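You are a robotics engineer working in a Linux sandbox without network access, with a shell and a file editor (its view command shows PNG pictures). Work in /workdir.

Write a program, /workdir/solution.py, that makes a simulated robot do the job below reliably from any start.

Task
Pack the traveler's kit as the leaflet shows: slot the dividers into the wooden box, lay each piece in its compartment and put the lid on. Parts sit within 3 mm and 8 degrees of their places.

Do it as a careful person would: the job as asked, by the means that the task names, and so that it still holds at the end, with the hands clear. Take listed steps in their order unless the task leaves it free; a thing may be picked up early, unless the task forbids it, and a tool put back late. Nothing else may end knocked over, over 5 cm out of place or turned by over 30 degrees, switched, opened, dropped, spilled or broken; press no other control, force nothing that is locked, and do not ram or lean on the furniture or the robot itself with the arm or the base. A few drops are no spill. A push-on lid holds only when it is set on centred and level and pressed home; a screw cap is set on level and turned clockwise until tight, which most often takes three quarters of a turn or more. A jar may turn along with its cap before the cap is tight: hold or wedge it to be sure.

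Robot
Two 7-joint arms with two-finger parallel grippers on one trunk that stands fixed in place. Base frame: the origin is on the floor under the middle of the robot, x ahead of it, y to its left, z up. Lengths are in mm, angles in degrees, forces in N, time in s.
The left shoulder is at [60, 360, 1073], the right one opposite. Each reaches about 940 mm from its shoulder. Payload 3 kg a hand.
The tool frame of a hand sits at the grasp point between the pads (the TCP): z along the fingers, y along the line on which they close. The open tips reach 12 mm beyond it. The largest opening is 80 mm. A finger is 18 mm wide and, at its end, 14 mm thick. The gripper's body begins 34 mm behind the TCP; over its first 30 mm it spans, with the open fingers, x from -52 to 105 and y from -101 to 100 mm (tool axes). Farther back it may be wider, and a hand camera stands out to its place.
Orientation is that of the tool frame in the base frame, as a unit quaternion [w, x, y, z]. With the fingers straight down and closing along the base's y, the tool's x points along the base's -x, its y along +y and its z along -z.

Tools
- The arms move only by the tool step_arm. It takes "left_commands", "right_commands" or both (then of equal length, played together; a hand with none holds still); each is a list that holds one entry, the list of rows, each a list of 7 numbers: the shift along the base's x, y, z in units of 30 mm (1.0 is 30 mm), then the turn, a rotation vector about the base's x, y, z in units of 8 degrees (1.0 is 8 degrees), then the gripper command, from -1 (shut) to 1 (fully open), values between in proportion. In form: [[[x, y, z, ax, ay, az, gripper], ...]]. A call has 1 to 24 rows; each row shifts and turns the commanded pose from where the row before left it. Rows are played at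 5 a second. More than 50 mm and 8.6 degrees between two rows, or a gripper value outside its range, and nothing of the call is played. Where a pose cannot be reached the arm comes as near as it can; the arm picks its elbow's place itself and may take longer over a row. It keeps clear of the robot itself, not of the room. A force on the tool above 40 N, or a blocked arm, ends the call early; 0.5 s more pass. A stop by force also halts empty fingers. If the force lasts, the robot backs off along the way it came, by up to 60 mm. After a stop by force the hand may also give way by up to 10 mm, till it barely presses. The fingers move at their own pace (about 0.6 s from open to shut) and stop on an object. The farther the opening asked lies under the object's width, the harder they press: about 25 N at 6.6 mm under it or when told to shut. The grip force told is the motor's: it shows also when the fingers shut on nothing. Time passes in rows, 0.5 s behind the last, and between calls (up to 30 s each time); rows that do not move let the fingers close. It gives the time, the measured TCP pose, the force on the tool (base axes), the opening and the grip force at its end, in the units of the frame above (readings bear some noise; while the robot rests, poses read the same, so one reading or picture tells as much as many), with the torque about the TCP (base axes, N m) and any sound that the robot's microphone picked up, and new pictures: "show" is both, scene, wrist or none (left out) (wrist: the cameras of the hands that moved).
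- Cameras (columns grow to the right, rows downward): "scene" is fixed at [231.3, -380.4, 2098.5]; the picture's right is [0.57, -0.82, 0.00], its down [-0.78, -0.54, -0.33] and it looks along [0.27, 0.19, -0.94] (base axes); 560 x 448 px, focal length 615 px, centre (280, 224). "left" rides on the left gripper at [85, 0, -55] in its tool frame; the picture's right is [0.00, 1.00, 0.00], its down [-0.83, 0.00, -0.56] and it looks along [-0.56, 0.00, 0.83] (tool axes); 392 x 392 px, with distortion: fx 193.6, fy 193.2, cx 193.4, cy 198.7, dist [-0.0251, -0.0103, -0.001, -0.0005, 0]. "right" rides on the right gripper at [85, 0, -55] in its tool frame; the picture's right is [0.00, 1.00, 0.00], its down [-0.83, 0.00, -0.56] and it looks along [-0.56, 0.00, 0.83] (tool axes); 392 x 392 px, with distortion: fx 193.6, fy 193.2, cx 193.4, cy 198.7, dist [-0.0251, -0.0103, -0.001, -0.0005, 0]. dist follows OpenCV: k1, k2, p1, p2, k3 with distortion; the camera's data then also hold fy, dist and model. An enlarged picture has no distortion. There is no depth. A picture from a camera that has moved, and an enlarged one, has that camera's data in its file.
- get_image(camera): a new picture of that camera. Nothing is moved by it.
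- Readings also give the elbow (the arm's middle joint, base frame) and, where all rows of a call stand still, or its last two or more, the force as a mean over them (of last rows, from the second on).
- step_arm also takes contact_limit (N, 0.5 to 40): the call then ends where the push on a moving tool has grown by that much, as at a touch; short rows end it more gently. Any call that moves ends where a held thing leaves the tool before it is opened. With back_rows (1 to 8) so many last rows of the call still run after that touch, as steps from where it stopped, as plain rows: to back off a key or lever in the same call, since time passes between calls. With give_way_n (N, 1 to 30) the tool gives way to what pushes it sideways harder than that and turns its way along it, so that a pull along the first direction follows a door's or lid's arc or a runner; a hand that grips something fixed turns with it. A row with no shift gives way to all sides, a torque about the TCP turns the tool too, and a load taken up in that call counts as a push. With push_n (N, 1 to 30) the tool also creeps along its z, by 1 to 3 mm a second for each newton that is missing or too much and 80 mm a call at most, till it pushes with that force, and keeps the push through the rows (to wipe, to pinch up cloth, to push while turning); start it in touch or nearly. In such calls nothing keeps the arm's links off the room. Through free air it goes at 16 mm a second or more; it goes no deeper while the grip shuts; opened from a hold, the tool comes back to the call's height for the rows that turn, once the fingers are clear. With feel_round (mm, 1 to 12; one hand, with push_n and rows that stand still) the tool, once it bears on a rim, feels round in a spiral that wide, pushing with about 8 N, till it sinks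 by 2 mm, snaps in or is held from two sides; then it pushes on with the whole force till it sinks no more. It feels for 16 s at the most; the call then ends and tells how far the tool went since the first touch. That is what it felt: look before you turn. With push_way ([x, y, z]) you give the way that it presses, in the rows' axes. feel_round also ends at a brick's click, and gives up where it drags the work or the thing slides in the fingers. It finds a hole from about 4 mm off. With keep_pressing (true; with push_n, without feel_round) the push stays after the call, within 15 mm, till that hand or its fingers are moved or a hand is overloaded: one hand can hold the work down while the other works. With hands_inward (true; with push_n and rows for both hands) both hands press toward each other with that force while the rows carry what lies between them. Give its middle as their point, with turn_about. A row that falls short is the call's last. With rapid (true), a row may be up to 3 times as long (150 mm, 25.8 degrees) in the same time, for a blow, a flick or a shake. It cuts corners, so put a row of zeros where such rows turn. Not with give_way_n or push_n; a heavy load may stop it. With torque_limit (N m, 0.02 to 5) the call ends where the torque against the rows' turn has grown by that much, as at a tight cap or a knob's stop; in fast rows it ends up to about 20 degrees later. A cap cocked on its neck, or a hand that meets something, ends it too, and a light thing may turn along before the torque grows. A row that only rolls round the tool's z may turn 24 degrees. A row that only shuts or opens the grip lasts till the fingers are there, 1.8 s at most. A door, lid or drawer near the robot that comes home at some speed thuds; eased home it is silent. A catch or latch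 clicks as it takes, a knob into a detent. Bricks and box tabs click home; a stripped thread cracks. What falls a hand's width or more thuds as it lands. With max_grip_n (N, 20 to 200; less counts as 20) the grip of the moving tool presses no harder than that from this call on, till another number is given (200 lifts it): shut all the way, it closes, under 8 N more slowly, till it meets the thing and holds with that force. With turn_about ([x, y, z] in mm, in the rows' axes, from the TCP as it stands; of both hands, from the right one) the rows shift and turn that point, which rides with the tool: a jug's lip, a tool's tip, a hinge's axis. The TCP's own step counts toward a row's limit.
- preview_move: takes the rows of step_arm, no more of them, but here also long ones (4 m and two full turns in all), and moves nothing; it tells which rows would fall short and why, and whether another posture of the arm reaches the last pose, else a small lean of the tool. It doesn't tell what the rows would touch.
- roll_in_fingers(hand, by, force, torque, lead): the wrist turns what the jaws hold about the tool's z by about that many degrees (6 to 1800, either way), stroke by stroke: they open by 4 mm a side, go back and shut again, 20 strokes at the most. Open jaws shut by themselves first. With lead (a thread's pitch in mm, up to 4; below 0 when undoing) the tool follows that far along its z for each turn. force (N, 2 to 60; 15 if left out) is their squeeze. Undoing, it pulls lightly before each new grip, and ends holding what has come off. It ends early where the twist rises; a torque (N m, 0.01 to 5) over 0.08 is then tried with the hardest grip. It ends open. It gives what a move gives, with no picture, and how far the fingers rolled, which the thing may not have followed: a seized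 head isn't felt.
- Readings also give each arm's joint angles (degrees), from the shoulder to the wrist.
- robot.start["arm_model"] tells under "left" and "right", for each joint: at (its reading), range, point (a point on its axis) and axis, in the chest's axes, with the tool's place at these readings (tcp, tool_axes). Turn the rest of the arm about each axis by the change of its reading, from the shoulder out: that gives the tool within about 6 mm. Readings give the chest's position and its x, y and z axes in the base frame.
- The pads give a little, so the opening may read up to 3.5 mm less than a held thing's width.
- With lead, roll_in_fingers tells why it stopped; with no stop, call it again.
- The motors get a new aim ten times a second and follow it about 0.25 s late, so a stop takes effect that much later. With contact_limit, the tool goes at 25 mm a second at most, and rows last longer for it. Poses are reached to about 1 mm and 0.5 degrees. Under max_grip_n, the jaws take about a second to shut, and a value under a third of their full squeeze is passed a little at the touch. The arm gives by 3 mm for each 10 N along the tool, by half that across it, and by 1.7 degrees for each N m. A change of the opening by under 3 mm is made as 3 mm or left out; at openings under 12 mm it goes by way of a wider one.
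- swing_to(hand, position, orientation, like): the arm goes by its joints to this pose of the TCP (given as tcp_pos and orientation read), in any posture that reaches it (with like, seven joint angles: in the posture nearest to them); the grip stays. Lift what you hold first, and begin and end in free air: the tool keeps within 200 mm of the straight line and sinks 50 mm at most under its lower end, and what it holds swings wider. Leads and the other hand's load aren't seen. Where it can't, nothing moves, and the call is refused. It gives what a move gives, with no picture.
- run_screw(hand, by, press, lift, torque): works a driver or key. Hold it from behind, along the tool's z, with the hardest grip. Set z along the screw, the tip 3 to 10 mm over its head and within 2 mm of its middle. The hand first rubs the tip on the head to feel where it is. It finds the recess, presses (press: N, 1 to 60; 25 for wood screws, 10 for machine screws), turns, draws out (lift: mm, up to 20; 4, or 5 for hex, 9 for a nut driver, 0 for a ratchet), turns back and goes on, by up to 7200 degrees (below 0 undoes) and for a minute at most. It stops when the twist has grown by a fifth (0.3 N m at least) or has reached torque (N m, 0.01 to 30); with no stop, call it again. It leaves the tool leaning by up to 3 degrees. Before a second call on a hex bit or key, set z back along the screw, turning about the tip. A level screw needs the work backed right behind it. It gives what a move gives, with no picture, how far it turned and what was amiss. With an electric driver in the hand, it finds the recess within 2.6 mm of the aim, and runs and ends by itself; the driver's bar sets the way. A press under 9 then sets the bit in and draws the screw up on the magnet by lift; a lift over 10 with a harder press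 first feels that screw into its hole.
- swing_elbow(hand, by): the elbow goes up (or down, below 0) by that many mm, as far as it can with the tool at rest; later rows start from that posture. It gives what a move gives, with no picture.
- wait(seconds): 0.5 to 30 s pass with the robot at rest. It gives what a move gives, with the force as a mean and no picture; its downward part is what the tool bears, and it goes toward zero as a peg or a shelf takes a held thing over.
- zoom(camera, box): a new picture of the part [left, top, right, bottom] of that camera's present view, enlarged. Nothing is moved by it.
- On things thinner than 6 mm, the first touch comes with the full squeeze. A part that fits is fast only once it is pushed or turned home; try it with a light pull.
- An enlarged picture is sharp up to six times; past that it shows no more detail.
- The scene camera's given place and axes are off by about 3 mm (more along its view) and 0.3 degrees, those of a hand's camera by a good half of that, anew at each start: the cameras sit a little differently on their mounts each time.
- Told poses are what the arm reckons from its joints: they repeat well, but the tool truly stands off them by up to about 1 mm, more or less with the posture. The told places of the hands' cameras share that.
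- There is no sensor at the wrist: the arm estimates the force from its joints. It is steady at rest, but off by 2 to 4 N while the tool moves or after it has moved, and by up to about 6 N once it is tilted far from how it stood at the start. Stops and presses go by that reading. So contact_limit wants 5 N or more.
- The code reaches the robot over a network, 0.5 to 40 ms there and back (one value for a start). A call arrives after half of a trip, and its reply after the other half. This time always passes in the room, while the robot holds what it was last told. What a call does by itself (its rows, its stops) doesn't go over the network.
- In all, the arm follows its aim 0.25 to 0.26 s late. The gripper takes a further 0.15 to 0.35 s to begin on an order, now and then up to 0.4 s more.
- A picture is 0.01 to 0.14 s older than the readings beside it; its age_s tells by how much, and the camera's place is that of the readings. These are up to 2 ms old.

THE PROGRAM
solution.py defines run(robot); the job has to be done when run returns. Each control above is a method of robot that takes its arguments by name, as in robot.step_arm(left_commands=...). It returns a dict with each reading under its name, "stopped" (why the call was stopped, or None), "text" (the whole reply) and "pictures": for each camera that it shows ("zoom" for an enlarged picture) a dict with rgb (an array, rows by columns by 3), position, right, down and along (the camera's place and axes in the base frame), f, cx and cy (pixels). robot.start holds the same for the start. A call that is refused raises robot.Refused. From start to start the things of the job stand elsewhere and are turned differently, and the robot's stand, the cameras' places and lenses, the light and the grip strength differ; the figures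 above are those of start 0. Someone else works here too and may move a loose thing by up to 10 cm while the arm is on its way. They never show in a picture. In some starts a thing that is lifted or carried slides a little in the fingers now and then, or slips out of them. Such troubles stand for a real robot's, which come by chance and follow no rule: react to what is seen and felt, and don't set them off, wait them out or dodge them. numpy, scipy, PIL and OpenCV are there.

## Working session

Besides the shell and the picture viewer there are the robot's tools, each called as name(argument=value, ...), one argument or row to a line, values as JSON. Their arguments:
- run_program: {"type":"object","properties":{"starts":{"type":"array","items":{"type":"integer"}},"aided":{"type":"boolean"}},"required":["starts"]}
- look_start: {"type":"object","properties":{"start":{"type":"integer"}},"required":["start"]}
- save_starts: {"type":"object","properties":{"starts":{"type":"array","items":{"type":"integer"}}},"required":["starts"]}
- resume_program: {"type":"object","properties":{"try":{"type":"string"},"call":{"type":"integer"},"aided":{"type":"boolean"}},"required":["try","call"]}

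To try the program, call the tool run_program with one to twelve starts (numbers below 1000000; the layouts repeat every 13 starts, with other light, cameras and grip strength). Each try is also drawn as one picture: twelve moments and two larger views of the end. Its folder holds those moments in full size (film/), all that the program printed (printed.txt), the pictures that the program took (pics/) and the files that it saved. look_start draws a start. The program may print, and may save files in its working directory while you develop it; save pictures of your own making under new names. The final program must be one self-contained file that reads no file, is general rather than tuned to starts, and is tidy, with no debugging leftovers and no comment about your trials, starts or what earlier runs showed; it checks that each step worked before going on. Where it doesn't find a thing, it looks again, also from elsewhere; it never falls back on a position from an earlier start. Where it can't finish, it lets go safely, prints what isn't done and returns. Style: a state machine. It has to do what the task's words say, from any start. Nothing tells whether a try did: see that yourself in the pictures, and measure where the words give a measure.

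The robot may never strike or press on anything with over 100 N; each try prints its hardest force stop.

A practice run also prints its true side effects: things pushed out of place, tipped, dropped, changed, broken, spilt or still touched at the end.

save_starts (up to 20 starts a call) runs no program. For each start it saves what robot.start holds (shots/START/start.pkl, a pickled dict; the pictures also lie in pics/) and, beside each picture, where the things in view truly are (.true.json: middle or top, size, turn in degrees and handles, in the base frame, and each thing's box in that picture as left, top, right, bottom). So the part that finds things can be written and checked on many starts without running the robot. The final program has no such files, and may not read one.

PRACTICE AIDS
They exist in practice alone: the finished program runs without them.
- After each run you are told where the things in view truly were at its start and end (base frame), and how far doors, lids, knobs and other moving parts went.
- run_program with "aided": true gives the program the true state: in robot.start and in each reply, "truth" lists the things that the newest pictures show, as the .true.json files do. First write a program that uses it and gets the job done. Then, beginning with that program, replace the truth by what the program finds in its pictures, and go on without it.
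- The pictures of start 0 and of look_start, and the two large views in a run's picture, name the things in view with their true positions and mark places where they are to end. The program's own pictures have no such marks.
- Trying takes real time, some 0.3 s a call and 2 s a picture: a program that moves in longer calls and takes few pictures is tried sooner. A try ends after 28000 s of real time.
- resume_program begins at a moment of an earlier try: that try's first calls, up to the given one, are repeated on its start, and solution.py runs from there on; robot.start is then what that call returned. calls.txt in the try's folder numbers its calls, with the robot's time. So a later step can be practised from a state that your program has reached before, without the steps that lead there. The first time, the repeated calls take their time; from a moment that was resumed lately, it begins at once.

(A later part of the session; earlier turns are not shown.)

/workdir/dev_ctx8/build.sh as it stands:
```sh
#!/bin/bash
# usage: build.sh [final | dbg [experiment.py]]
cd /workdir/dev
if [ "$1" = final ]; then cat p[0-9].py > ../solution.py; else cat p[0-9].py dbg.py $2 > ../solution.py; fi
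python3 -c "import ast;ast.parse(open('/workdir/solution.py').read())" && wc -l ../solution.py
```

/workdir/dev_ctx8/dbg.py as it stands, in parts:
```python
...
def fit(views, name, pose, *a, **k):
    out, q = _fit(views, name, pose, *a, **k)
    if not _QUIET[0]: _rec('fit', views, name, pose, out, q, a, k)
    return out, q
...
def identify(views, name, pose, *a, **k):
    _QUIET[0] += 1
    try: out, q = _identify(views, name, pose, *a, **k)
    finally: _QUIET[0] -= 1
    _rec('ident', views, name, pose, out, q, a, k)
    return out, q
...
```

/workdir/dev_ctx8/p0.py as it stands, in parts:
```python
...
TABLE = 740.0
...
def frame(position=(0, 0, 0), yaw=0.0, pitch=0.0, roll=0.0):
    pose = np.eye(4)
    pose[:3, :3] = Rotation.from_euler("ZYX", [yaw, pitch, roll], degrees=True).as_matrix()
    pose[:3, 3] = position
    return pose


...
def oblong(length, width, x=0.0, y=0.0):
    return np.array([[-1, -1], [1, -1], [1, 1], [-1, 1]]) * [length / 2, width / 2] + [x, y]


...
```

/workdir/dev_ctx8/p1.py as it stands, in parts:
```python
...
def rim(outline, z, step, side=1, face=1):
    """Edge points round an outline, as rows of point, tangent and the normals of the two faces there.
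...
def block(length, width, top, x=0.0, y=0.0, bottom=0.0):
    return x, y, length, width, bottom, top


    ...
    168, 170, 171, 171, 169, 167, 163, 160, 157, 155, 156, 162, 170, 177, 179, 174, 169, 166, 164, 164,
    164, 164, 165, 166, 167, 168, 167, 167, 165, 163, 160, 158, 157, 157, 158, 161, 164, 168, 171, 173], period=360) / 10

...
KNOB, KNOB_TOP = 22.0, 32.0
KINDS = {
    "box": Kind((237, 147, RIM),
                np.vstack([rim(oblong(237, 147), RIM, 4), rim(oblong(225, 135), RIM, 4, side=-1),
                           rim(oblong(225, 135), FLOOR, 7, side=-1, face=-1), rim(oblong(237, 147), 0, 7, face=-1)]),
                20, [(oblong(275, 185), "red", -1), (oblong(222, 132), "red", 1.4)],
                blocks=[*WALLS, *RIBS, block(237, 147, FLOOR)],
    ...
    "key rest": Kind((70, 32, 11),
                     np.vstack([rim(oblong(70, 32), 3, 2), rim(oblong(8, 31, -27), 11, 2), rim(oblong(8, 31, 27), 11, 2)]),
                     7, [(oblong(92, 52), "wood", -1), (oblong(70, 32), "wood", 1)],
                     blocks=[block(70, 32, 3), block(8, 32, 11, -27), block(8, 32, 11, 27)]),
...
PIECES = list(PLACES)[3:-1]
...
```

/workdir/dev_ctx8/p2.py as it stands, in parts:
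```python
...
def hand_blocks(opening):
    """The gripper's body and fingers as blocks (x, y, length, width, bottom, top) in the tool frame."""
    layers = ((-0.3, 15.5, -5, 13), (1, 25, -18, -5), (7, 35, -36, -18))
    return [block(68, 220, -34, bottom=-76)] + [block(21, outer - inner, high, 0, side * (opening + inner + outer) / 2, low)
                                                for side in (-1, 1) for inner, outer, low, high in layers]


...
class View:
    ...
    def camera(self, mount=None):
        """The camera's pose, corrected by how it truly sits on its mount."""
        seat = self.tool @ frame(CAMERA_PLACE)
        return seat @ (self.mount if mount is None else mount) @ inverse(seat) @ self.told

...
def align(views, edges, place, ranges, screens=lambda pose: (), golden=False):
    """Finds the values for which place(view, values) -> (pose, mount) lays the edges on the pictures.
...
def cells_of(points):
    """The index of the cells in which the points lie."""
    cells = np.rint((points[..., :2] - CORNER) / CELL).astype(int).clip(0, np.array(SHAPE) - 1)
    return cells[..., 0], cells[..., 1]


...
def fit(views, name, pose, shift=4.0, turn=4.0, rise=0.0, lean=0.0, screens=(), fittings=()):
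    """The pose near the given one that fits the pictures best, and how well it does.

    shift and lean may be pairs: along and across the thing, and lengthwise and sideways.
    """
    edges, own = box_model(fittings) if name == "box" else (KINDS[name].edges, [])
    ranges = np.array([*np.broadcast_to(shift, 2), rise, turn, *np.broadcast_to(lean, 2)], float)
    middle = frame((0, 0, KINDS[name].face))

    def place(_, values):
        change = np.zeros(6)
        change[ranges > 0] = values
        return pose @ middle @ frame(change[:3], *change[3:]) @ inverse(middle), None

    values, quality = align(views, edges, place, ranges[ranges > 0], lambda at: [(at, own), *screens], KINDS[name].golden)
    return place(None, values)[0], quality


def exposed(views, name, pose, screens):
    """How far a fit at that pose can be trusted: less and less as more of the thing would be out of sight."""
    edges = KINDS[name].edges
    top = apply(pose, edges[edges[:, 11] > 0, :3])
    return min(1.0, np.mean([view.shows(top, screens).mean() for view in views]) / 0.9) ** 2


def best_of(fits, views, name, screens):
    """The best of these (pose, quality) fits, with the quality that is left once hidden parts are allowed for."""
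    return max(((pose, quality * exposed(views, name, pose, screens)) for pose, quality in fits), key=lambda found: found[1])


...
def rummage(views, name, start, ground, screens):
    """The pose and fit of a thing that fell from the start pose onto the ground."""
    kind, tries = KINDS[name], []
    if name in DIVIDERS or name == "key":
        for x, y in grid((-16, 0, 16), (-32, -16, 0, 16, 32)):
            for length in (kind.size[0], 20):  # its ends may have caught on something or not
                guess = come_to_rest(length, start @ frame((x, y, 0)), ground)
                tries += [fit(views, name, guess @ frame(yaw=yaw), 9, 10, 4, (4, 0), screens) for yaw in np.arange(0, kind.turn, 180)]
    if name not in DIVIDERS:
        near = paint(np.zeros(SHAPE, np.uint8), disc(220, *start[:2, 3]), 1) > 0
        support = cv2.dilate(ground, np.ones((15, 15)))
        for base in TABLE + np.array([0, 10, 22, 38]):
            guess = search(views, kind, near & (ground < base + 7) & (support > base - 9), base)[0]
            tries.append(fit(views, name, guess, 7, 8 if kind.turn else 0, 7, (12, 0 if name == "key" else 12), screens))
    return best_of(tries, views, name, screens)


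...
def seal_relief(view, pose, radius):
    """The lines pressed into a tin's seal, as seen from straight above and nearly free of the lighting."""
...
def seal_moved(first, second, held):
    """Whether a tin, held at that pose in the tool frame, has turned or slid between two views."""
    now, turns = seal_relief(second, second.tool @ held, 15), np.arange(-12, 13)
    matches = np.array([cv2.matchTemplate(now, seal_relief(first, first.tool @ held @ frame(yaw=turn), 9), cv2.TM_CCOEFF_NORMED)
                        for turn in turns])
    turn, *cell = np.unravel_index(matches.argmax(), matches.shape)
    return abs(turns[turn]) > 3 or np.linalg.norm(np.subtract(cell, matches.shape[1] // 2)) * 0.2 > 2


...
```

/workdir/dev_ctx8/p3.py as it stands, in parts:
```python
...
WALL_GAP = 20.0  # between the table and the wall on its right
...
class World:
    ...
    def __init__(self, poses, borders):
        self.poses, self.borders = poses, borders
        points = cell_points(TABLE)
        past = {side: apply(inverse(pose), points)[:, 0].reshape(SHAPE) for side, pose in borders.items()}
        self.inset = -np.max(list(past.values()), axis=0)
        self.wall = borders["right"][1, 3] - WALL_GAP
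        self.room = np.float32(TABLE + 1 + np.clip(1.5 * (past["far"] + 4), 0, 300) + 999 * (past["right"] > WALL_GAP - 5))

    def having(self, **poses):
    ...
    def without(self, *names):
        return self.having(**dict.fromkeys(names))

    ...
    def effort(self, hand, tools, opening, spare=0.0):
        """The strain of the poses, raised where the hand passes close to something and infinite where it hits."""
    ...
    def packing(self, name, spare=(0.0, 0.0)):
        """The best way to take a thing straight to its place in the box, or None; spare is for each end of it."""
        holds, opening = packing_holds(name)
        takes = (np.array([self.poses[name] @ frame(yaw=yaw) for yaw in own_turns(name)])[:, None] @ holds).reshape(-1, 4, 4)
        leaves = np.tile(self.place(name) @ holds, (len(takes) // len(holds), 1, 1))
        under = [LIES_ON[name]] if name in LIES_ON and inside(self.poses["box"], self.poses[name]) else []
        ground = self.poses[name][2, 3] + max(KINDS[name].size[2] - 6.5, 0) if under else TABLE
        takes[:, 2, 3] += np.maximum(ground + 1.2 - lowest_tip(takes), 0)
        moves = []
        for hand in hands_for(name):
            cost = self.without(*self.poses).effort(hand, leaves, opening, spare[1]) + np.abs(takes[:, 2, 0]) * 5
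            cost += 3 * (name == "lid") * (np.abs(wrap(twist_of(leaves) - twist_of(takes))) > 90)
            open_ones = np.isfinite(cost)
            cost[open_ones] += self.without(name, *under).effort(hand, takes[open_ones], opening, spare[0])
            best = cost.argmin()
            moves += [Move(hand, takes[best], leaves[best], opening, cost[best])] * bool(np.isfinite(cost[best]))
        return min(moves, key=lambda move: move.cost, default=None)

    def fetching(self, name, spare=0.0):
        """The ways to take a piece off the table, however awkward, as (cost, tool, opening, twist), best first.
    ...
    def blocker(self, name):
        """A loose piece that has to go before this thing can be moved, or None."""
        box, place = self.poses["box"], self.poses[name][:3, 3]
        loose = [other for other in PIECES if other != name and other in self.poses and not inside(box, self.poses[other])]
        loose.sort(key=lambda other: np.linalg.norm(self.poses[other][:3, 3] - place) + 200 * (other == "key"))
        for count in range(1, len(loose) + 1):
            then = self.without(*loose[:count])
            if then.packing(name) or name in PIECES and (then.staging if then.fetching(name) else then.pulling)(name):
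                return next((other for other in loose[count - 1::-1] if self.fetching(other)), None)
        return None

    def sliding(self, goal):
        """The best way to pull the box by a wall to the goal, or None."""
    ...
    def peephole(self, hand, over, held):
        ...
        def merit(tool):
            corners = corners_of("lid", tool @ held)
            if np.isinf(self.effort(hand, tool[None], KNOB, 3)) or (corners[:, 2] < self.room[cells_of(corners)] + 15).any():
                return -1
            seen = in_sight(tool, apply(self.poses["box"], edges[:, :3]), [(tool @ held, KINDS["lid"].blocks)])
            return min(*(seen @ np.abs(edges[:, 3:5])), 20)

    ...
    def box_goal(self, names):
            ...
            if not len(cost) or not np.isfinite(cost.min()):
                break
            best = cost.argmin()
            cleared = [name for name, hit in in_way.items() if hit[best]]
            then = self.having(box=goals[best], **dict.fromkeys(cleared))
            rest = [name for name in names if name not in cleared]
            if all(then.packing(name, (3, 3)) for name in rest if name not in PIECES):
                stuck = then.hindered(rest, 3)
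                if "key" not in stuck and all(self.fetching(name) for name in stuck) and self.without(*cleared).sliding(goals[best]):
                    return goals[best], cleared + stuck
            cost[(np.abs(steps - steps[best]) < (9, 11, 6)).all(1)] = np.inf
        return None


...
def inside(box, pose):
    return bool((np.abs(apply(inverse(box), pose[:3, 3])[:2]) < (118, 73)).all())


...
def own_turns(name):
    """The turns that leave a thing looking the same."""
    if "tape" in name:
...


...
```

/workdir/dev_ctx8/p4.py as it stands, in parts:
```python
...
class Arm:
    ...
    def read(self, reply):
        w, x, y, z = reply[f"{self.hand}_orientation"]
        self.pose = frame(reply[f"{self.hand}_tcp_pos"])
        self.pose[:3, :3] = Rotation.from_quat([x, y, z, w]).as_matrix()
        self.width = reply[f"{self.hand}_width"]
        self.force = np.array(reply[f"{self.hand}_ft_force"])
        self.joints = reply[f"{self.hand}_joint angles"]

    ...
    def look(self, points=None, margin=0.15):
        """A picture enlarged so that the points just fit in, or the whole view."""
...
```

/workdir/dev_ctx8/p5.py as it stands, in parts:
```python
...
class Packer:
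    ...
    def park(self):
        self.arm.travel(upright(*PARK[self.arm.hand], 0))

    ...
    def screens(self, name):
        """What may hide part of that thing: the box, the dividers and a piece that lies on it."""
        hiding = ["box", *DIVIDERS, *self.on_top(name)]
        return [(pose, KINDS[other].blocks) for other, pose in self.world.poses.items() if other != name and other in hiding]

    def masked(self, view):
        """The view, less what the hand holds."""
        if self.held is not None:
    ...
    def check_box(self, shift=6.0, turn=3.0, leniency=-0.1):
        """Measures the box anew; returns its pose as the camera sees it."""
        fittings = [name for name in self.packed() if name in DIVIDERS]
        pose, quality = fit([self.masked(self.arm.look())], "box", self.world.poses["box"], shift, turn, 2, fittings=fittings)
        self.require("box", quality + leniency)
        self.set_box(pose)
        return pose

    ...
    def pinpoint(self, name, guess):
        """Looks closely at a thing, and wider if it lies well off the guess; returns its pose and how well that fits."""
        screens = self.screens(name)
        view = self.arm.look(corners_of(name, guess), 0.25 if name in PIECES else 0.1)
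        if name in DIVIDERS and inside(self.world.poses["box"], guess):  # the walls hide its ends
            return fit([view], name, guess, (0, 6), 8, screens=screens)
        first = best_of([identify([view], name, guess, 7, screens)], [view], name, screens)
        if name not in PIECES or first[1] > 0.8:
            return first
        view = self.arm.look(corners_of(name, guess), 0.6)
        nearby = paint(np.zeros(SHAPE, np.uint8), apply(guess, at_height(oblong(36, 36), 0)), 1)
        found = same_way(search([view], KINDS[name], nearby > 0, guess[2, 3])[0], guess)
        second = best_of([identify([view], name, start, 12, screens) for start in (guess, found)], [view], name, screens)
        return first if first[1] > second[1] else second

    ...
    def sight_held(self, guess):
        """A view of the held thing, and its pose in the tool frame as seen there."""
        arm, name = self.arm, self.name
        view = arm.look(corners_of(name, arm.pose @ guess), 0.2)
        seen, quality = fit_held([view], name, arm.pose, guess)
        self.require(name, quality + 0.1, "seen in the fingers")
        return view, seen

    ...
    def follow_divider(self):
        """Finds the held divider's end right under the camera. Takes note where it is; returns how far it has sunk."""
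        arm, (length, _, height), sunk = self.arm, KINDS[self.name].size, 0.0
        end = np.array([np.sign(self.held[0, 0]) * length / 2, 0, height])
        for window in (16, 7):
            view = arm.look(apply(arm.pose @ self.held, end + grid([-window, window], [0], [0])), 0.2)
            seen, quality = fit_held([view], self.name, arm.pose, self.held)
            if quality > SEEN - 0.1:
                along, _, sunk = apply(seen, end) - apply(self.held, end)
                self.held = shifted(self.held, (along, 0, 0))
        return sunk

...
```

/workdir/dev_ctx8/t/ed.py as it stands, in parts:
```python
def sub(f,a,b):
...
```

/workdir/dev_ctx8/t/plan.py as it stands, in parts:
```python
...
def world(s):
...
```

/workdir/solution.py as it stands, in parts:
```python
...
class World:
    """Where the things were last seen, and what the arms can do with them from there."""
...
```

```bash
cd /workdir && cat dev/t/ed.py && python3 - <<'E'
exec(open('/workdir/dev/t/ed.py').read())
sub('p1.py','''np.vstack([rim(oblong(70, 32), 3, 2), rim(oblong(8, 31, -27), 11, 2), rim(oblong(8, 31, 27), 11, 2)]),''',
'''np.vstack([rim(oblong(70, 32), 3, 2), rim(oblong(8, 31, -27), 11, 2),
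                                rim(oblong(8, 31, 27), 11, 2)]),''')
sub('p1.py','''168, 171, 173], period=360) / 10''','''168, 171, 173,
], period=360) / 10''')
sub('p2.py','''    return [block(68, 220, -34, bottom=-76)] + [block(21, outer - inner, high, 0, side * (opening + inner + outer) / 2, low)
                                                for side in (-1, 1) for inner, outer, low, high in layers]
''','''    fingers = [block(21, outer - inner, high, 0, side * (opening + inner + outer) / 2, low)
               for side in (-1, 1) for inner, outer, low, high in layers]
    return [block(68, 220, -34, bottom=-76), *fingers]
''')
sub('p2.py','''    values, quality = align(views, edges, place, ranges[ranges > 0], lambda at: [(at, own), *screens], KINDS[name].golden)
''','''    values, quality = align(views, edges, place, ranges[ranges > 0], lambda at: [(at, own), *screens],
                            KINDS[name].golden)
''')
sub('p2.py','''    return max(((pose, quality * exposed(views, name, pose, screens)) for pose, quality in fits), key=lambda found: found[1])
''','''    fits = [(pose, quality * exposed(views, name, pose, screens)) for pose, quality in fits]
    return max(fits, key=lambda found: found[1])
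''')
sub('p2.py','''                tries += [fit(views, name, guess @ frame(yaw=yaw), 9, 10, 4, (4, 0), screens) for yaw in np.arange(0, kind.turn, 180)]
''','''                tries += [fit(views, name, guess @ frame(yaw=yaw), 9, 10, 4, (4, 0), screens)
                          for yaw in np.arange(0, kind.turn, 180)]
''')
sub('p2.py','''            tries.append(fit(views, name, guess, 7, 8 if kind.turn else 0, 7, (12, 0 if name == "key" else 12), screens))
''','''            lean = 12, 0 if name == "key" else 12
            tries.append(fit(views, name, guess, 7, 8 if kind.turn else 0, 7, lean, screens))
''')
sub('p2.py','''    matches = np.array([cv2.matchTemplate(now, seal_relief(first, first.tool @ held @ frame(yaw=turn), 9), cv2.TM_CCOEFF_NORMED)
                        for turn in turns])
''','''    before = [seal_relief(first, first.tool @ held @ frame(yaw=turn), 9) for turn in turns]
    matches = np.array([cv2.matchTemplate(now, relief, cv2.TM_CCOEFF_NORMED) for relief in before])
''')
sub('p3.py','''        self.poses, self.borders = poses, borders
''','''        self.poses = poses
''')
sub('p3.py','''        self.room = np.float32(TABLE + 1 + np.clip(1.5 * (past["far"] + 4), 0, 300) + 999 * (past["right"] > WALL_GAP - 5))
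''','''        leaflet = np.clip(1.5 * (past["far"] + 4), 0, 300)
        self.room = np.float32(TABLE + 1 + leaflet + 999 * (past["right"] > WALL_GAP - 5))
''')
sub('p3.py','''        takes = (np.array([self.poses[name] @ frame(yaw=yaw) for yaw in own_turns(name)])[:, None] @ holds).reshape(-1, 4, 4)
''','''        takes = np.vstack([self.poses[name] @ frame(yaw=yaw) @ holds for yaw in own_turns(name)])
''')
sub('p3.py','''        loose = [other for other in PIECES if other != name and other in self.poses and not inside(box, self.poses[other])]
''','''        loose = [other for other in PIECES
                 if other != name and other in self.poses and not inside(box, self.poses[other])]
''')
sub('p3.py','''            if np.isinf(self.effort(hand, tool[None], KNOB, 3)) or (corners[:, 2] < self.room[cells_of(corners)] + 15).any():
                return -1
''','''            grazes = (corners[:, 2] < self.room[cells_of(corners)] + 15).any()
            if grazes or np.isinf(self.effort(hand, tool[None], KNOB, 3)):
                return -1
''')
sub('p3.py','''                if "key" not in stuck and all(self.fetching(name) for name in stuck) and self.without(*cleared).sliding(goals[best]):
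''','''                movable = "key" not in stuck and all(self.fetching(name) for name in stuck)
                if movable and self.without(*cleared).sliding(goals[best]):
''')
sub('p4.py','''        self.force = np.array(reply[f"{self.hand}_ft_force"])
''','')
sub('p5.py','''        return [(pose, KINDS[other].blocks) for other, pose in self.world.poses.items() if other != name and other in hiding]
''','''        return [(pose, KINDS[other].blocks) for other, pose in self.world.poses.items()
                if other != name and other in hiding]
''')
sub('p5.py','''        pose, quality = fit([self.masked(self.arm.look())], "box", self.world.poses["box"], shift, turn, 2, fittings=fittings)
''','''        view = self.masked(self.arm.look())
        pose, quality = fit([view], "box", self.world.poses["box"], shift, turn, 2, fittings=fittings)
''')
sub('p5.py','''        second = best_of([identify([view], name, start, 12, screens) for start in (guess, found)], [view], name, screens)
''','''        tries = [identify([view], name, start, 12, screens) for start in (guess, found)]
        second = best_of(tries, [view], name, screens)
''')
sub('p5.py','''        """A view of the held thing, and its pose in the tool frame as seen there."""''','''        """A view of the held thing, and its pose in the tool frame as seen there."""''')
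sub('p5.py','''        """Finds the held divider's end right under the camera. Takes note where it is; returns how far it has sunk."""''','''        """Takes note where the held divider's end is, right under the camera; returns how far it has sunk."""''')
E
sed -i 's/self\.arm\.travel(/self.arm.travel(/' dev/p5.py; awk 'length>120{print FILENAME": "FNR": "$0}' dev/p?.py; grep -n "\.force" dev/p?.py dev/dbg.py; head -30 dev/t/simplan.py; cat dev/t/lib.py | head -30
```

```text
def sub(f,a,b):
    f='/workdir/dev/'+f; s=open(f).read(); assert s.count(a)==1,(f,s.count(a),a); open(f,'w').write(s.replace(a,b))
def cut(f,a,b,new):
    f='/workdir/dev/'+f; s=open(f).read(); i=s.index(a); j=s.index(b,i) if b else len(s); open(f,'w').write(s[:i]+new+s[j:])
dev/p5.py: 199:         """Looks closely at a thing, and wider if it lies well off the guess; returns its pose and how well that fits."""
# runs the real state machine with teleporting actions, noise and random shoves
exec(open('/workdir/dev/t/plan.py').read().split("\nif __name__")[0])
class Sim(Packer):
    def __init__(s,w,rng,shove):
        s.world=w; s.rng=rng; s.log=[]; s.shove=shove
        s.todo,s.unchecked,s.passed=list(PLACES),[],set(); s.arranged,s.box_goal,s.to_clear=False,None,[]
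        s.name=s.move=s.deliver=s.held=None; s.setbacks,s.attempts,s.corrections,s.doubts=0,Counter(),Counter(),Counter()
        s.arm=type('A',(),dict(calibrated=True))(); s.true={n:p.copy() for n,p in w.poses.items()}
    def use(s,h): pass
    def noisy(s,n): s.world.poses[n]=s.true[n]@frame((*s.rng.normal(0,.7,2),0),s.rng.normal(0,.3))
    def inspect(s,n): s.noisy(n)
    def do_shove(s,n):
        for _ in range(300):
            p=shifted(s.true[n],s.rng.uniform(50,100)*heading(s.rng.uniform(0,360)))@frame(yaw=s.rng.uniform(-15,15))
            others=s.world.without(n,*(s.packed() if n=='box' else []))
            m=np.zeros(SHAPE,np.uint8); paint(m,footprint(n,p,8),1); m=m>0
            if (others.relief(0)[m]<TABLE+2).all() and (s.world.inset[m]>0).all() and p[1,3]>s.world.wall+55 and reach_to(p)<900:
                s.true[n]=p; s.log.append(f'SHOVE {n[:5]}->{p[:2,3].round()}'); return True
    def fetch(s):
        if s.shove and s.name==s.shove[0]:
            n=s.shove[1]; s.shove=None
            if s.do_shove(n): return s.survey
        return s.deliver
    def survey(s):
        for n in s.true:
            if n not in s.packed(): s.noisy(n)
        s.set_box(s.world.poses['box']); s.arranged=False; return s.choose
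    def stage(s):
        m,n=s.move,s.name; tw=s.world.fetching(n)[0][3]
        s.true[n]=s.world.poses[n]=laid_on(740,m.leave@inverse(m.take)@s.world.poses[n]@frame(yaw=tw)); s.log.append(f'stage {n[:4]} t{lean_of(m.take):.0f}'); return s.choose
import sys,pickle,glob,time; sys.path.insert(0,'/workdir/dev')
exec(''.join(open(f).read() for f in sorted(glob.glob('/workdir/dev/p[0-9].py'))))
from layouts import truth
from mont import mont
def mkview(p,mount=np.eye(4)):
    T=np.eye(4); T[:3,:3]=p['R']; T[:3,3]=p['tcp']
    v=View(p,T,p['w'],mount); v.rgb=p['rgb']; return v
def draw(v,pose,edges,screens=(),sc=2,im=None,col=(0,255,0)):
    if im is None: im=cv2.resize(v.rgb,None,fx=sc,fy=sc,interpolation=cv2.INTER_CUBIC)
    P=apply(pose,edges[:,:3]); k=facing(edges,apply(inverse(pose),v.camera()[:3,3]))
    k&=v.shows(P,screens)
    for u in v.project(P[k]): cv2.circle(im,tuple(np.rint(((u+.5)*sc-.5)*16).astype(int).tolist()),16,col,-1,cv2.LINE_AA,4)
    return im

TN={'box':'keepsake box','lid':'keepsake box lid','divider rest':'divider rest','key rest':'key rest','long divider':'long divider','bee tin':'bee seal tin','tree tin':'tree seal tin','teal tape':'teal washi tape','stamp box':'postage stamp box','pink tickets':'pink ticket bundle','manila tags':'manila tag bundle','red tape':'red washi tape','key':'little brass key'}
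def alltruth(s):
    T={}
    for k in (s%13,s%13+13):
        if k<20: T.update(truth(k))
    o=glob.glob(f'/workdir/runs/008_start{s%13}/out.pkl')
    if o:
        for p in pickle.load(open(o[0],'rb'))['survey']:
            for t in p['truth']:
                if 'short' not in t['name'] and 'size' in t: T.setdefault(t['name'],t)
    return T
def tpose(t): return frame([*t['centre'][:2],t['foot_top_z'][0]],t['yaw'])
```

```bash
cd /workdir && python3 - <<'E'
exec(open('/workdir/dev/t/ed.py').read())
sub('p5.py','"""Looks closely at a thing, and wider if it lies well off the guess; returns its pose and how well that fits."""','"""Looks closely at a thing, and wider if it lies well off the guess; returns its pose and fit."""')
sub('t/lib.py','from layouts import truth','''_wi=World.__init__
def _wi2(s,poses,borders): _wi(s,poses,borders); s.borders=borders
World.__init__=_wi2
from layouts import truth''')
E
dev/build.sh final; awk 'length>120' solution.py | wc -l; grep -n -i -E "start|trial|run |earlier|debug|print" solution.py | grep -E '#|"""|print'; OMP_NUM_THREADS=1 timeout 500 python3 dev/t/simplan.py 'range(13)' 2>&1 | cut -c1-200 | tail -15
```

```text
2005 ../solution.py
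0
480:def footprint(name, pose, margin=0.0):
522:    """The line through one of the starts past which the plane's value rises most.
599:    """The pose and fit of a thing that fell from the start pose onto the ground."""
921:            paint(free, footprint("box", pose), 0)
979:            ahead = [footprint(name, at) for at in between(pose, goal, 8)[1:]]
1113:    points = np.vstack([points, footprint(name, pose)[:4] - box[:2, 3]])
1496:        paint(free, footprint("box", poses["box"], 8), 0)
1502:                paint(free, footprint(name, pose, 10), 0)
1513:                paint(untried, footprint(name, guess, 10), 0)
2002:            print(f"Setback: {setback}.")
2005:        print("Not done:", ", ".join(packer.unchecked + packer.todo))
0 0 ok 5s slide; stage mani t0
1 1 ok 16s slide; stage bee  t18; !!no way to the teal tape was found; slide; PULL teal t35; stage teal t30; stage stam t0
2 2 ok 4s stage bee  t0; slide; stage tree t0
3 3 ok 5s slide; stage bee  t27; stage teal t36
4 4 ok 2s stage bee  t15; stage stam t0
5 5 ok 1s stage bee  t15; stage tree t0; stage stam t18
6 6 ok 5s slide; stage bee  t15; stage red  t33
7 7 ok 5s slide; stage bee  t0; stage teal t12; PULL red  t30
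8 8 ok 5s slide; stage bee  t0; stage stam t0; stage mani t33; stage red  t6
9 9 ok 3s slide; stage bee  t36; PULL mani t25; stage mani t0
10 10 ok 5s stage stam t0; slide; stage bee  t21; stage mani t6
11 11 ok 3s slide; stage tree t0; stage mani t15; stage key t0
12 12 ok 5s slide; stage bee  t18; stage red  t33
```

run_program(
  starts=[1001,1002,1003,1004,1005,1006,1007],
)

```text
start 1001: the program ran to its end; ended at 916 s after 726 calls; force stops 0; side effects: none; picture: runs/033_start1001/film.png
truly, at the start (base frame, mm): keepsake box middle [772.0, -143.0, 760.0], turned -89.0 degrees; long divider middle [668.0, 153.0, 755.0], turned -99.0 degrees; short divider middle [601.0, 164.0, 755.0], turned -99.0 degrees; short divider middle [634.0, 158.0, 755.0], turned -99.0 degrees; bee seal tin middle [771.0, -343.0, 748.0], turned 51.0 degrees; tree seal tin middle [694.0, -400.0, 748.0], turned 107.0 degrees; teal washi tape middle [836.0, -382.0, 747.0], turned -91.0 degrees; postage stamp box middle [629.0, -236.0, 748.0], turned -45.0 degrees; pink ticket bundle middle [592.0, -390.0, 748.0], turned 144.0 degrees; manila tag bundle middle [644.0, -482.0, 747.0], turned 40.0 degrees; red washi tape middle [806.0, -471.0, 747.0], turned -8.0 degrees; little brass key middle [615.0, -28.0, 753.0], turned -84.0 degrees; keepsake box lid middle [825.0, 128.0, 756.0], turned -89.0 degrees; divider rest middle [634.0, 158.0, 746.0], turned -99.0 degrees; key rest middle [613.0, -27.0, 745.0], turned -84.0 degrees; teal box inner wall middle [735.0, 327.0, 741.0], turned to -0.0 degrees (shut 90.0, open 0.0)
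truly, at the end (base frame, mm): keepsake box middle [739.0, -122.0, 760.0], turned -89.0 degrees; long divider middle [739.0, -122.0, 756.0], turned -89.0 degrees; short divider middle [738.0, -77.0, 756.0], turned -179.0 degrees; short divider middle [739.0, -146.0, 756.0], turned -179.0 degrees; bee seal tin middle [771.0, -42.0, 753.0], turned -89.0 degrees; tree seal tin middle [703.0, -43.0, 753.0], turned -90.0 degrees; teal washi tape middle [773.0, -111.0, 752.0], turned -179.0 degrees; postage stamp box middle [705.0, -112.0, 753.0], turned -89.0 degrees; red washi tape middle [773.0, -111.0, 767.0], turned -157.0 degrees; little brass key middle [706.0, -192.0, 762.0], turned -89.0 degrees; keepsake box lid middle [739.0, -122.0, 790.0], turned -89.0 degrees; teal box left front ear middle [607.0, 387.0, 741.0], turned to -0.0 degrees (shut 90.0, open 0.0); teal box left side middle [606.0, 489.0, 741.0], turned to 0.0 degrees (shut 90.0, open 0.0); teal box front wall middle [735.0, 387.0, 741.0], turned to -0.0 degrees (shut 90.0, open 0.0); key rest middle [613.0, -27.0, 745.0], turned -84.0 degrees; teal box middle [735.0, 489.0, 741.0], turned 0.0 degrees
truly, parts that move: teal box inner wall turns from 90 (shut) to 0 (open) degrees: -0 at the start, -0 to -0 on the way, -0 at the end; teal box left front ear turns from 90 (shut) to 0 (open) degrees: -0 at the start, -0 to -0 on the way, -0 at the end; teal box left side turns from 90 (shut) to 0 (open) degrees: 0 at the start, 0 to 0 on the way, 0 at the end; teal box front wall turns from 90 (shut) to 0 (open) degrees: -0 at the start, -0 to -0 on the way, -0 at the end; teal box wall top turns from 90 (shut) to 0 (open) degrees: -0 at the start, -0 to -0 on the way, -0 at the end
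Setback: the bee tin has moved in the fingers.
Setback: the tree tin has moved in the fingers.
Setback: the teal tape is not where it was.

start 1002: the program ran to its end; ended at 1170 s after 940 calls; force stops 0; side effects: none; picture: runs/033_start1002/film.png
truly, at the start (base frame, mm): keepsake box middle [795.0, -131.0, 760.0], turned -92.0 degrees; long divider middle [671.0, 136.0, 755.0], turned -79.0 degrees; short divider middle [605.0, 123.0, 755.0], turned -79.0 degrees; short divider middle [638.0, 130.0, 755.0], turned -79.0 degrees; bee seal tin middle [896.0, -335.0, 748.0], turned 111.0 degrees; tree seal tin middle [833.0, -459.0, 748.0], turned 161.0 degrees; teal washi tape middle [913.0, -122.0, 747.0], turned 162.0 degrees; postage stamp box middle [613.0, -37.0, 748.0], turned -133.0 degrees; pink ticket bundle middle [627.0, -424.0, 748.0], turned 36.0 degrees; manila tag bundle middle [781.0, -364.0, 747.0], turned -44.0 degrees; red washi tape middle [600.0, -257.0, 747.0], turned -128.0 degrees; little brass key middle [671.0, -240.0, 753.0], turned -73.0 degrees; keepsake box lid middle [824.0, 148.0, 756.0], turned -105.0 degrees; divider rest middle [638.0, 130.0, 746.0], turned -79.0 degrees; key rest middle [670.0, -239.0, 745.0], turned -73.0 degrees; teal box inner wall middle [735.0, 327.0, 741.0], turned to -0.0 degrees (shut 90.0, open 0.0)
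truly, at the end (base frame, mm): keepsake box middle [694.0, -125.0, 760.0], turned -54.0 degrees; long divider middle [694.0, -125.0, 756.0], turned -54.0 degrees; short divider middle [708.0, -144.0, 756.0], turned -144.0 degrees; short divider middle [668.0, -88.0, 756.0], turned -144.0 degrees; bee seal tin middle [678.0, -40.0, 753.0], turned -54.0 degrees; teal washi tape middle [715.0, -96.0, 752.0], turned 111.0 degrees; postage stamp box middle [660.0, -137.0, 753.0], turned -54.0 degrees; manila tag bundle middle [707.0, -201.0, 752.0], turned -54.0 degrees; red washi tape middle [716.0, -96.0, 767.0], turned 28.0 degrees; little brass key middle [707.0, -200.0, 762.0], turned -54.0 degrees; keepsake box lid middle [694.0, -124.0, 790.0], turned -54.0 degrees; key rest middle [636.0, -243.0, 745.0], turned -74.0 degrees; teal box left front ear middle [607.0, 387.0, 741.0], turned to -0.0 degrees (shut 90.0, open 0.0); teal box left side middle [606.0, 489.0, 741.0], turned to 0.0 degrees (shut 90.0, open 0.0); teal box left back ear middle [607.0, 590.0, 741.0], turned to 0.0 degrees (shut 90.0, open 0.0); teal box front wall middle [735.0, 387.0, 741.0], turned to -0.0 degrees (shut 90.0, open 0.0)
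truly, parts that move: teal box inner wall turns from 90 (shut) to 0 (open) degrees: -0 at the start, -0 to -0 on the way, -0 at the end; teal box left front ear turns from 90 (shut) to 0 (open) degrees: -0 at the start, -0 to -0 on the way, -0 at the end; teal box left side turns from 90 (shut) to 0 (open) degrees: 0 at the start, 0 to 0 on the way, 0 at the end; teal box left back ear turns from 90 (shut) to 0 (open) degrees: 0 at the start, 0 to 0 on the way, 0 at the end; teal box wall top turns from 90 (shut) to 0 (open) degrees: -0 at the start, -0 to -0 on the way, -0 at the end; teal box front wall turns from 90 (shut) to 0 (open) degrees: -0 at the start, -0 to -0 on the way, -0 at the end
Setback: the fingers found no tree tin.
Setback: the box is not where it was.
Setback: the lid did not go home.
Setback: the left arm was stopped: out of reach.

start 1003: the program ran to its end; ended at 761 s after 625 calls; force stops 0; side effects: none; picture: runs/033_start1003/film.png
truly, at the start (base frame, mm): keepsake box middle [824.0, -139.0, 760.0], turned -89.0 degrees; long divider middle [657.0, 49.0, 755.0], turned -89.0 degrees; short divider middle [589.0, 48.0, 755.0], turned -89.0 degrees; short divider middle [623.0, 49.0, 755.0], turned -89.0 degrees; bee seal tin middle [709.0, -136.0, 748.0], turned -69.0 degrees; tree seal tin middle [594.0, -492.0, 748.0], turned -32.0 degrees; teal washi tape middle [810.0, -453.0, 747.0], turned 35.0 degrees; postage stamp box middle [596.0, -247.0, 748.0], turned 171.0 degrees; pink ticket bundle middle [643.0, -368.0, 748.0], turned -115.0 degrees; manila tag bundle middle [781.0, -342.0, 747.0], turned -58.0 degrees; red washi tape middle [852.0, -318.0, 747.0], turned -6.0 degrees; little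 brass key middle [587.0, -153.0, 753.0], turned -98.0 degrees; keepsake box lid middle [786.0, 132.0, 756.0], turned -102.0 degrees; key rest middle [586.0, -152.0, 745.0], turned -98.0 degrees; divider rest middle [623.0, 49.0, 746.0], turned -89.0 degrees
truly, at the end (base frame, mm): keepsake box middle [742.0, -136.0, 760.0], turned -90.0 degrees; long divider middle [742.0, -136.0, 756.0], turned -90.0 degrees; short divider middle [742.0, -160.0, 756.0], turned -180.0 degrees; short divider middle [742.0, -91.0, 756.0], turned -180.0 degrees; bee seal tin middle [775.0, -57.0, 753.0], turned -89.0 degrees; tree seal tin middle [707.0, -57.0, 753.0], turned -90.0 degrees; teal washi tape middle [775.0, -125.0, 752.0], turned -129.0 degrees; postage stamp box middle [707.0, -124.0, 753.0], turned -90.0 degrees; pink ticket bundle middle [776.0, -204.0, 753.0], turned -90.0 degrees; manila tag bundle middle [708.0, -205.0, 752.0], turned -89.0 degrees; red washi tape middle [776.0, -124.0, 767.0], turned 56.0 degrees; little brass key middle [709.0, -205.0, 762.0], turned -90.0 degrees; keepsake box lid middle [742.0, -136.0, 790.0], turned -90.0 degrees; key rest middle [586.0, -152.0, 745.0], turned -98.0 degrees; teal box left front ear middle [607.0, 387.0, 741.0], turned to -0.0 degrees (shut 90.0, open 0.0); teal box left side middle [606.0, 489.0, 741.0], turned to 0.0 degrees (shut 90.0, open 0.0)
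truly, parts that move: teal box left front ear turns from 90 (shut) to 0 (open) degrees: -0 at the start, -0 to -0 on the way, -0 at the end; teal box left side turns from 90 (shut) to 0 (open) degrees: 0 at the start, 0 to 0 on the way, 0 at the end; teal box left back ear turns from 90 (shut) to 0 (open) degrees: 0 at the start, 0 to 0 on the way, 0 at the end; teal box inner wall turns from 90 (shut) to 0 (open) degrees: -0 at the start, -0 to -0 on the way, -0 at the end; teal box wall top turns from 90 (shut) to 0 (open) degrees: -0 at the start, -0 to -0 on the way, -0 at the end
Setback: the held thing slipped out of the fingers.

start 1004: the program ran to its end; ended at 752 s after 612 calls; force stops 0; side effects: none; picture: runs/033_start1004/film.png
truly, at the start (base frame, mm): keepsake box middle [775.0, -130.0, 760.0], turned -90.0 degrees; long divider middle [667.0, 100.0, 755.0], turned -83.0 degrees; short divider middle [600.0, 92.0, 755.0], turned -83.0 degrees; short divider middle [634.0, 96.0, 755.0], turned -83.0 degrees; bee seal tin middle [902.0, -206.0, 748.0], turned -170.0 degrees; tree seal tin middle [643.0, -263.0, 748.0], turned -152.0 degrees; teal washi tape middle [916.0, -462.0, 747.0], turned -75.0 degrees; postage stamp box middle [790.0, -375.0, 748.0], turned -126.0 degrees; pink ticket bundle middle [647.0, -409.0, 748.0], turned -55.0 degrees; manila tag bundle middle [857.0, -303.0, 747.0], turned 94.0 degrees; red washi tape middle [778.0, -442.0, 747.0], turned 156.0 degrees; little brass key middle [605.0, -123.0, 753.0], turned -56.0 degrees; keepsake box lid middle [799.0, 139.0, 756.0], turned -89.0 degrees; divider rest middle [634.0, 96.0, 746.0], turned -83.0 degrees; teal box left front ear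 middle [607.0, 387.0, 741.0], turned to -0.0 degrees (shut 90.0, open 0.0); teal box inner wall middle [735.0, 327.0, 741.0], turned to -0.0 degrees (shut 90.0, open 0.0)
truly, at the end (base frame, mm): keepsake box middle [752.0, -139.0, 760.0], turned -86.0 degrees; long divider middle [752.0, -139.0, 756.0], turned -86.0 degrees; short divider middle [754.0, -163.0, 756.0], turned -176.0 degrees; short divider middle [749.0, -95.0, 756.0], turned -176.0 degrees; bee seal tin middle [782.0, -58.0, 753.0], turned -86.0 degrees; tree seal tin middle [712.0, -63.0, 753.0], turned -86.0 degrees; teal washi tape middle [786.0, -126.0, 752.0], turned -11.0 degrees; postage stamp box middle [717.0, -131.0, 753.0], turned -86.0 degrees; manila tag bundle middle [723.0, -211.0, 752.0], turned -86.0 degrees; little brass key middle [725.0, -212.0, 762.0], turned -86.0 degrees; keepsake box lid middle [753.0, -139.0, 790.0], turned -86.0 degrees; teal box left front ear middle [607.0, 387.0, 741.0], turned to -0.0 degrees (shut 90.0, open 0.0); teal box left side middle [606.0, 489.0, 741.0], turned to 0.0 degrees (shut 90.0, open 0.0); key rest middle [604.0, -123.0, 745.0], turned -56.0 degrees; teal box left back ear middle [607.0, 590.0, 741.0], turned to 0.0 degrees (shut 90.0, open 0.0); teal box front wall middle [735.0, 387.0, 741.0], turned to -0.0 degrees (shut 90.0, open 0.0)
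truly, parts that move: teal box left front ear turns from 90 (shut) to 0 (open) degrees: -0 at the start, -0 to -0 on the way, -0 at the end; teal box inner wall turns from 90 (shut) to 0 (open) degrees: -0 at the start, -0 to -0 on the way, -0 at the end; teal box left side turns from 90 (shut) to 0 (open) degrees: 0 at the start, 0 to 0 on the way, 0 at the end; teal box left back ear turns from 90 (shut) to 0 (open) degrees: 0 at the start, 0 to 0 on the way, 0 at the end; teal box wall top turns from 90 (shut) to 0 (open) degrees: -0 at the start, -0 to -0 on the way, -0 at the end; teal box front wall turns from 90 (shut) to 0 (open) degrees: -0 at the start, -0 to -0 on the way, -0 at the end

start 1005: the program ran to its end; ended at 655 s after 552 calls; force stops 0; side effects: none; picture: runs/033_start1005/film.png
truly, at the start (base frame, mm): keepsake box middle [740.0, -222.0, 760.0], turned -91.0 degrees; long divider middle [683.0, 70.0, 755.0], turned -88.0 degrees; short divider middle [615.0, 68.0, 755.0], turned -88.0 degrees; short divider middle [649.0, 69.0, 755.0], turned -88.0 degrees; bee seal tin middle [881.0, -251.0, 748.0], turned 26.0 degrees; tree seal tin middle [606.0, -402.0, 748.0], turned -94.0 degrees; teal washi tape middle [809.0, -517.0, 747.0], turned 174.0 degrees; postage stamp box middle [644.0, -583.0, 748.0], turned 174.0 degrees; pink ticket bundle middle [856.0, -423.0, 748.0], turned 136.0 degrees; manila tag bundle middle [683.0, -411.0, 747.0], turned 3.0 degrees; red washi tape middle [780.0, -452.0, 747.0], turned 159.0 degrees; little brass key middle [609.0, -237.0, 753.0], turned -112.0 degrees; keepsake box lid middle [823.0, 61.0, 756.0], turned -94.0 degrees; key rest middle [609.0, -235.0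, 745.0], turned -112.0 degrees; divider rest middle [649.0, 69.0, 746.0], turned -88.0 degrees
truly, at the end (base frame, mm): keepsake box middle [743.0, -222.0, 760.0], turned -90.0 degrees; long divider middle [743.0, -222.0, 756.0], turned -90.0 degrees; short divider middle [743.0, -246.0, 756.0], turned 180.0 degrees; short divider middle [743.0, -177.0, 756.0], turned 180.0 degrees; tree seal tin middle [708.0, -143.0, 753.0], turned -90.0 degrees; teal washi tape middle [778.0, -211.0, 752.0], turned -126.0 degrees; postage stamp box middle [709.0, -211.0, 753.0], turned -90.0 degrees; pink ticket bundle middle [776.0, -291.0, 753.0], turned -91.0 degrees; manila tag bundle middle [708.0, -290.0, 752.0], turned -90.0 degrees; red washi tape middle [778.0, -212.0, 767.0], turned 69.0 degrees; little brass key middle [709.0, -292.0, 762.0], turned -90.0 degrees; keepsake box lid middle [744.0, -222.0, 790.0], turned -90.0 degrees; key rest middle [609.0, -235.0, 745.0], turned -112.0 degrees; teal box left side middle [606.0, 389.0, 741.0], turned to 0.0 degrees (shut 90.0, open 0.0); teal box left back ear middle [607.0, 490.0, 741.0], turned to 0.0 degrees (shut 90.0, open 0.0); teal box left front ear middle [607.0, 287.0, 741.0], turned to -0.0 degrees (shut 90.0, open 0.0)
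truly, parts that move: teal box left side turns from 90 (shut) to 0 (open) degrees: 0 at the start, 0 to 0 on the way, 0 at the end; teal box left back ear turns from 90 (shut) to 0 (open) degrees: 0 at the start, 0 to 0 on the way, 0 at the end; teal box left front ear turns from 90 (shut) to 0 (open) degrees: -0 at the start, -0 to -0 on the way, -0 at the end; teal box inner wall turns from 90 (shut) to 0 (open) degrees: -0 at the start, -0 to -0 on the way, -0 at the end; teal box wall top turns from 90 (shut) to 0 (open) degrees: -0 at the start, -0 to -0 on the way, -0 at the end

start 1006: the program ran to its end; ended at 749 s after 629 calls; force stops 0; side effects: none; picture: runs/033_start1006/film.png
truly, at the start (base frame, mm): keepsake box middle [750.0, -150.0, 760.0], turned -93.0 degrees; long divider middle [688.0, 114.0, 755.0], turned -78.0 degrees; short divider middle [621.0, 100.0, 755.0], turned -78.0 degrees; short divider middle [654.0, 107.0, 755.0], turned -78.0 degrees; bee seal tin middle [882.0, -303.0, 748.0], turned -91.0 degrees; tree seal tin middle [715.0, -486.0, 748.0], turned -117.0 degrees; teal washi tape middle [647.0, -407.0, 747.0], turned -81.0 degrees; postage stamp box middle [867.0, -479.0, 748.0], turned 154.0 degrees; pink ticket bundle middle [629.0, -330.0, 748.0], turned 179.0 degrees; manila tag bundle middle [741.0, -406.0, 747.0], turned 152.0 degrees; red washi tape middle [727.0, -328.0, 747.0], turned 53.0 degrees; little brass key middle [593.0, -64.0, 753.0], turned -63.0 degrees; keepsake box lid middle [820.0, 151.0, 756.0], turned -90.0 degrees; divider rest middle [654.0, 107.0, 746.0], turned -78.0 degrees; key rest middle [591.0, -63.0, 745.0], turned -63.0 degrees; teal box inner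 wall middle [735.0, 327.0, 741.0], turned to -0.0 degrees (shut 90.0, open 0.0)
truly, at the end (base frame, mm): keepsake box middle [753.0, -152.0, 760.0], turned -93.0 degrees; long divider middle [752.0, -152.0, 756.0], turned -93.0 degrees; short divider middle [752.0, -176.0, 756.0], turned 177.0 degrees; short divider middle [754.0, -107.0, 756.0], turned 177.0 degrees; bee seal tin middle [790.0, -75.0, 753.0], turned -93.0 degrees; postage stamp box middle [719.0, -140.0, 753.0], turned -93.0 degrees; pink ticket bundle middle [784.0, -222.0, 753.0], turned -93.0 degrees; manila tag bundle middle [715.0, -219.0, 752.0], turned -92.0 degrees; red washi tape middle [788.0, -142.0, 767.0], turned -39.0 degrees; little brass key middle [716.0, -220.0, 762.0], turned -93.0 degrees; keepsake box lid middle [753.0, -152.0, 790.0], turned -93.0 degrees; teal box left front ear middle [607.0, 387.0, 741.0], turned to -0.0 degrees (shut 90.0, open 0.0); teal box left side middle [606.0, 489.0, 741.0], turned to 0.0 degrees (shut 90.0, open 0.0); teal box left back ear middle [607.0, 590.0, 741.0], turned to 0.0 degrees (shut 90.0, open 0.0); key rest middle [591.0, -63.0, 745.0], turned -63.0 degrees; teal box front wall middle [735.0, 387.0, 741.0], turned to -0.0 degrees (shut 90.0, open 0.0)
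truly, parts that move: teal box inner wall turns from 90 (shut) to 0 (open) degrees: -0 at the start, -0 to -0 on the way, -0 at the end; teal box left front ear turns from 90 (shut) to 0 (open) degrees: -0 at the start, -0 to -0 on the way, -0 at the end; teal box left side turns from 90 (shut) to 0 (open) degrees: 0 at the start, 0 to 0 on the way, 0 at the end; teal box front wall turns from 90 (shut) to 0 (open) degrees: -0 at the start, -0 to -0 on the way, -0 at the end; teal box wall top turns from 90 (shut) to 0 (open) degrees: -0 at the start, -0 to -0 on the way, -0 at the end; teal box left back ear turns from 90 (shut) to 0 (open) degrees: 0 at the start, 0 to 0 on the way, 0 at the end

start 1007: the program ran to its end; ended at 740 s after 600 calls; force stops 0; side effects: none; picture: runs/033_start1007/film.png
truly, at the start (base frame, mm): keepsake box middle [779.0, -116.0, 760.0], turned -89.0 degrees; long divider middle [649.0, 148.0, 755.0], turned -95.0 degrees; short divider middle [581.0, 153.0, 755.0], turned -95.0 degrees; short divider middle [615.0, 150.0, 755.0], turned -95.0 degrees; bee seal tin middle [877.0, -448.0, 748.0], turned -18.0 degrees; tree seal tin middle [652.0, -458.0, 748.0], turned 31.0 degrees; teal washi tape middle [839.0, -312.0, 747.0], turned 142.0 degrees; postage stamp box middle [589.0, -70.0, 748.0], turned 90.0 degrees; pink ticket bundle middle [564.0, -194.0, 748.0], turned -109.0 degrees; manila tag bundle middle [763.0, -392.0, 747.0], turned 30.0 degrees; red washi tape middle [911.0, -113.0, 747.0], turned 125.0 degrees; little brass key middle [643.0, -159.0, 753.0], turned -80.0 degrees; keepsake box lid middle [805.0, 152.0, 756.0], turned -77.0 degrees; divider rest middle [615.0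, 150.0, 746.0], turned -95.0 degrees; teal box inner wall middle [735.0, 327.0, 741.0], turned to -0.0 degrees (shut 90.0, open 0.0); teal box wall top middle [735.0, 357.0, 741.0], turned to -0.0 degrees (shut 90.0, open 0.0)
truly, at the end (base frame, mm): keepsake box middle [749.0, -115.0, 760.0], turned -79.0 degrees; long divider middle [749.0, -115.0, 756.0], turned -79.0 degrees; short divider middle [754.0, -139.0, 756.0], turned -170.0 degrees; short divider middle [741.0, -72.0, 756.0], turned -169.0 degrees; teal washi tape middle [782.0, -99.0, 752.0], turned 63.0 degrees; postage stamp box middle [713.0, -111.0, 753.0], turned -79.0 degrees; red washi tape middle [781.0, -99.0, 767.0], turned 46.0 degrees; little brass key middle [729.0, -191.0, 762.0], turned -79.0 degrees; keepsake box lid middle [750.0, -115.0, 790.0], turned -79.0 degrees; teal box left front ear middle [607.0, 387.0, 741.0], turned to -0.0 degrees (shut 90.0, open 0.0); teal box left side middle [606.0, 489.0, 741.0], turned to 0.0 degrees (shut 90.0, open 0.0); key rest middle [641.0, -158.0, 745.0], turned -80.0 degrees; teal box left back ear middle [607.0, 590.0, 741.0], turned to 0.0 degrees (shut 90.0, open 0.0); teal box front wall middle [735.0, 387.0, 741.0], turned to -0.0 degrees (shut 90.0, open 0.0); teal box middle [735.0, 489.0, 741.0], turned 0.0 degrees; teal box wall top middle [735.0, 357.0, 741.0], turned to -0.0 degrees (shut 90.0, open 0.0)
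truly, parts that move: teal box inner wall turns from 90 (shut) to 0 (open) degrees: -0 at the start, -0 to -0 on the way, -0 at the end; teal box wall top turns from 90 (shut) to 0 (open) degrees: -0 at the start, -0 to -0 on the way, -0 at the end; teal box left front ear turns from 90 (shut) to 0 (open) degrees: -0 at the start, -0 to -0 on the way, -0 at the end; teal box left side turns from 90 (shut) to 0 (open) degrees: 0 at the start, 0 to 0 on the way, 0 at the end; teal box left back ear turns from 90 (shut) to 0 (open) degrees: 0 at the start, 0 to 0 on the way, 0 at the end; teal box front wall turns from 90 (shut) to 0 (open) degrees: -0 at the start, -0 to -0 on the way, -0 at the end
```

```bash
cd /workdir && ls runs/033_start1002 runs/033_start1002/film && ls runs/033_start1002/pics | head -5 && ls runs/033_start1002/pics | wc -l && tail -3 runs/033_start1002/calls.txt | cut -c1-300
```

```text
runs/033_start1002:
calls.txt
film
film.png
pics
printed.txt
solution.py

runs/033_start1002/film:
00_0s.png
01_36s.png
02_90s.png
03_131s.png
04_188s.png
05_293s.png
06_404s.png
07_616s.png
08_721s.png
09_843s.png
10_1041s.png
11_1170s.png
000_left.json
000_left.png
000_right.json
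000_right.png
000_scene.json
362
938 1167.3 s step_arm
939 1169.6 s step_arm
940 1170.4 s swing_to
```

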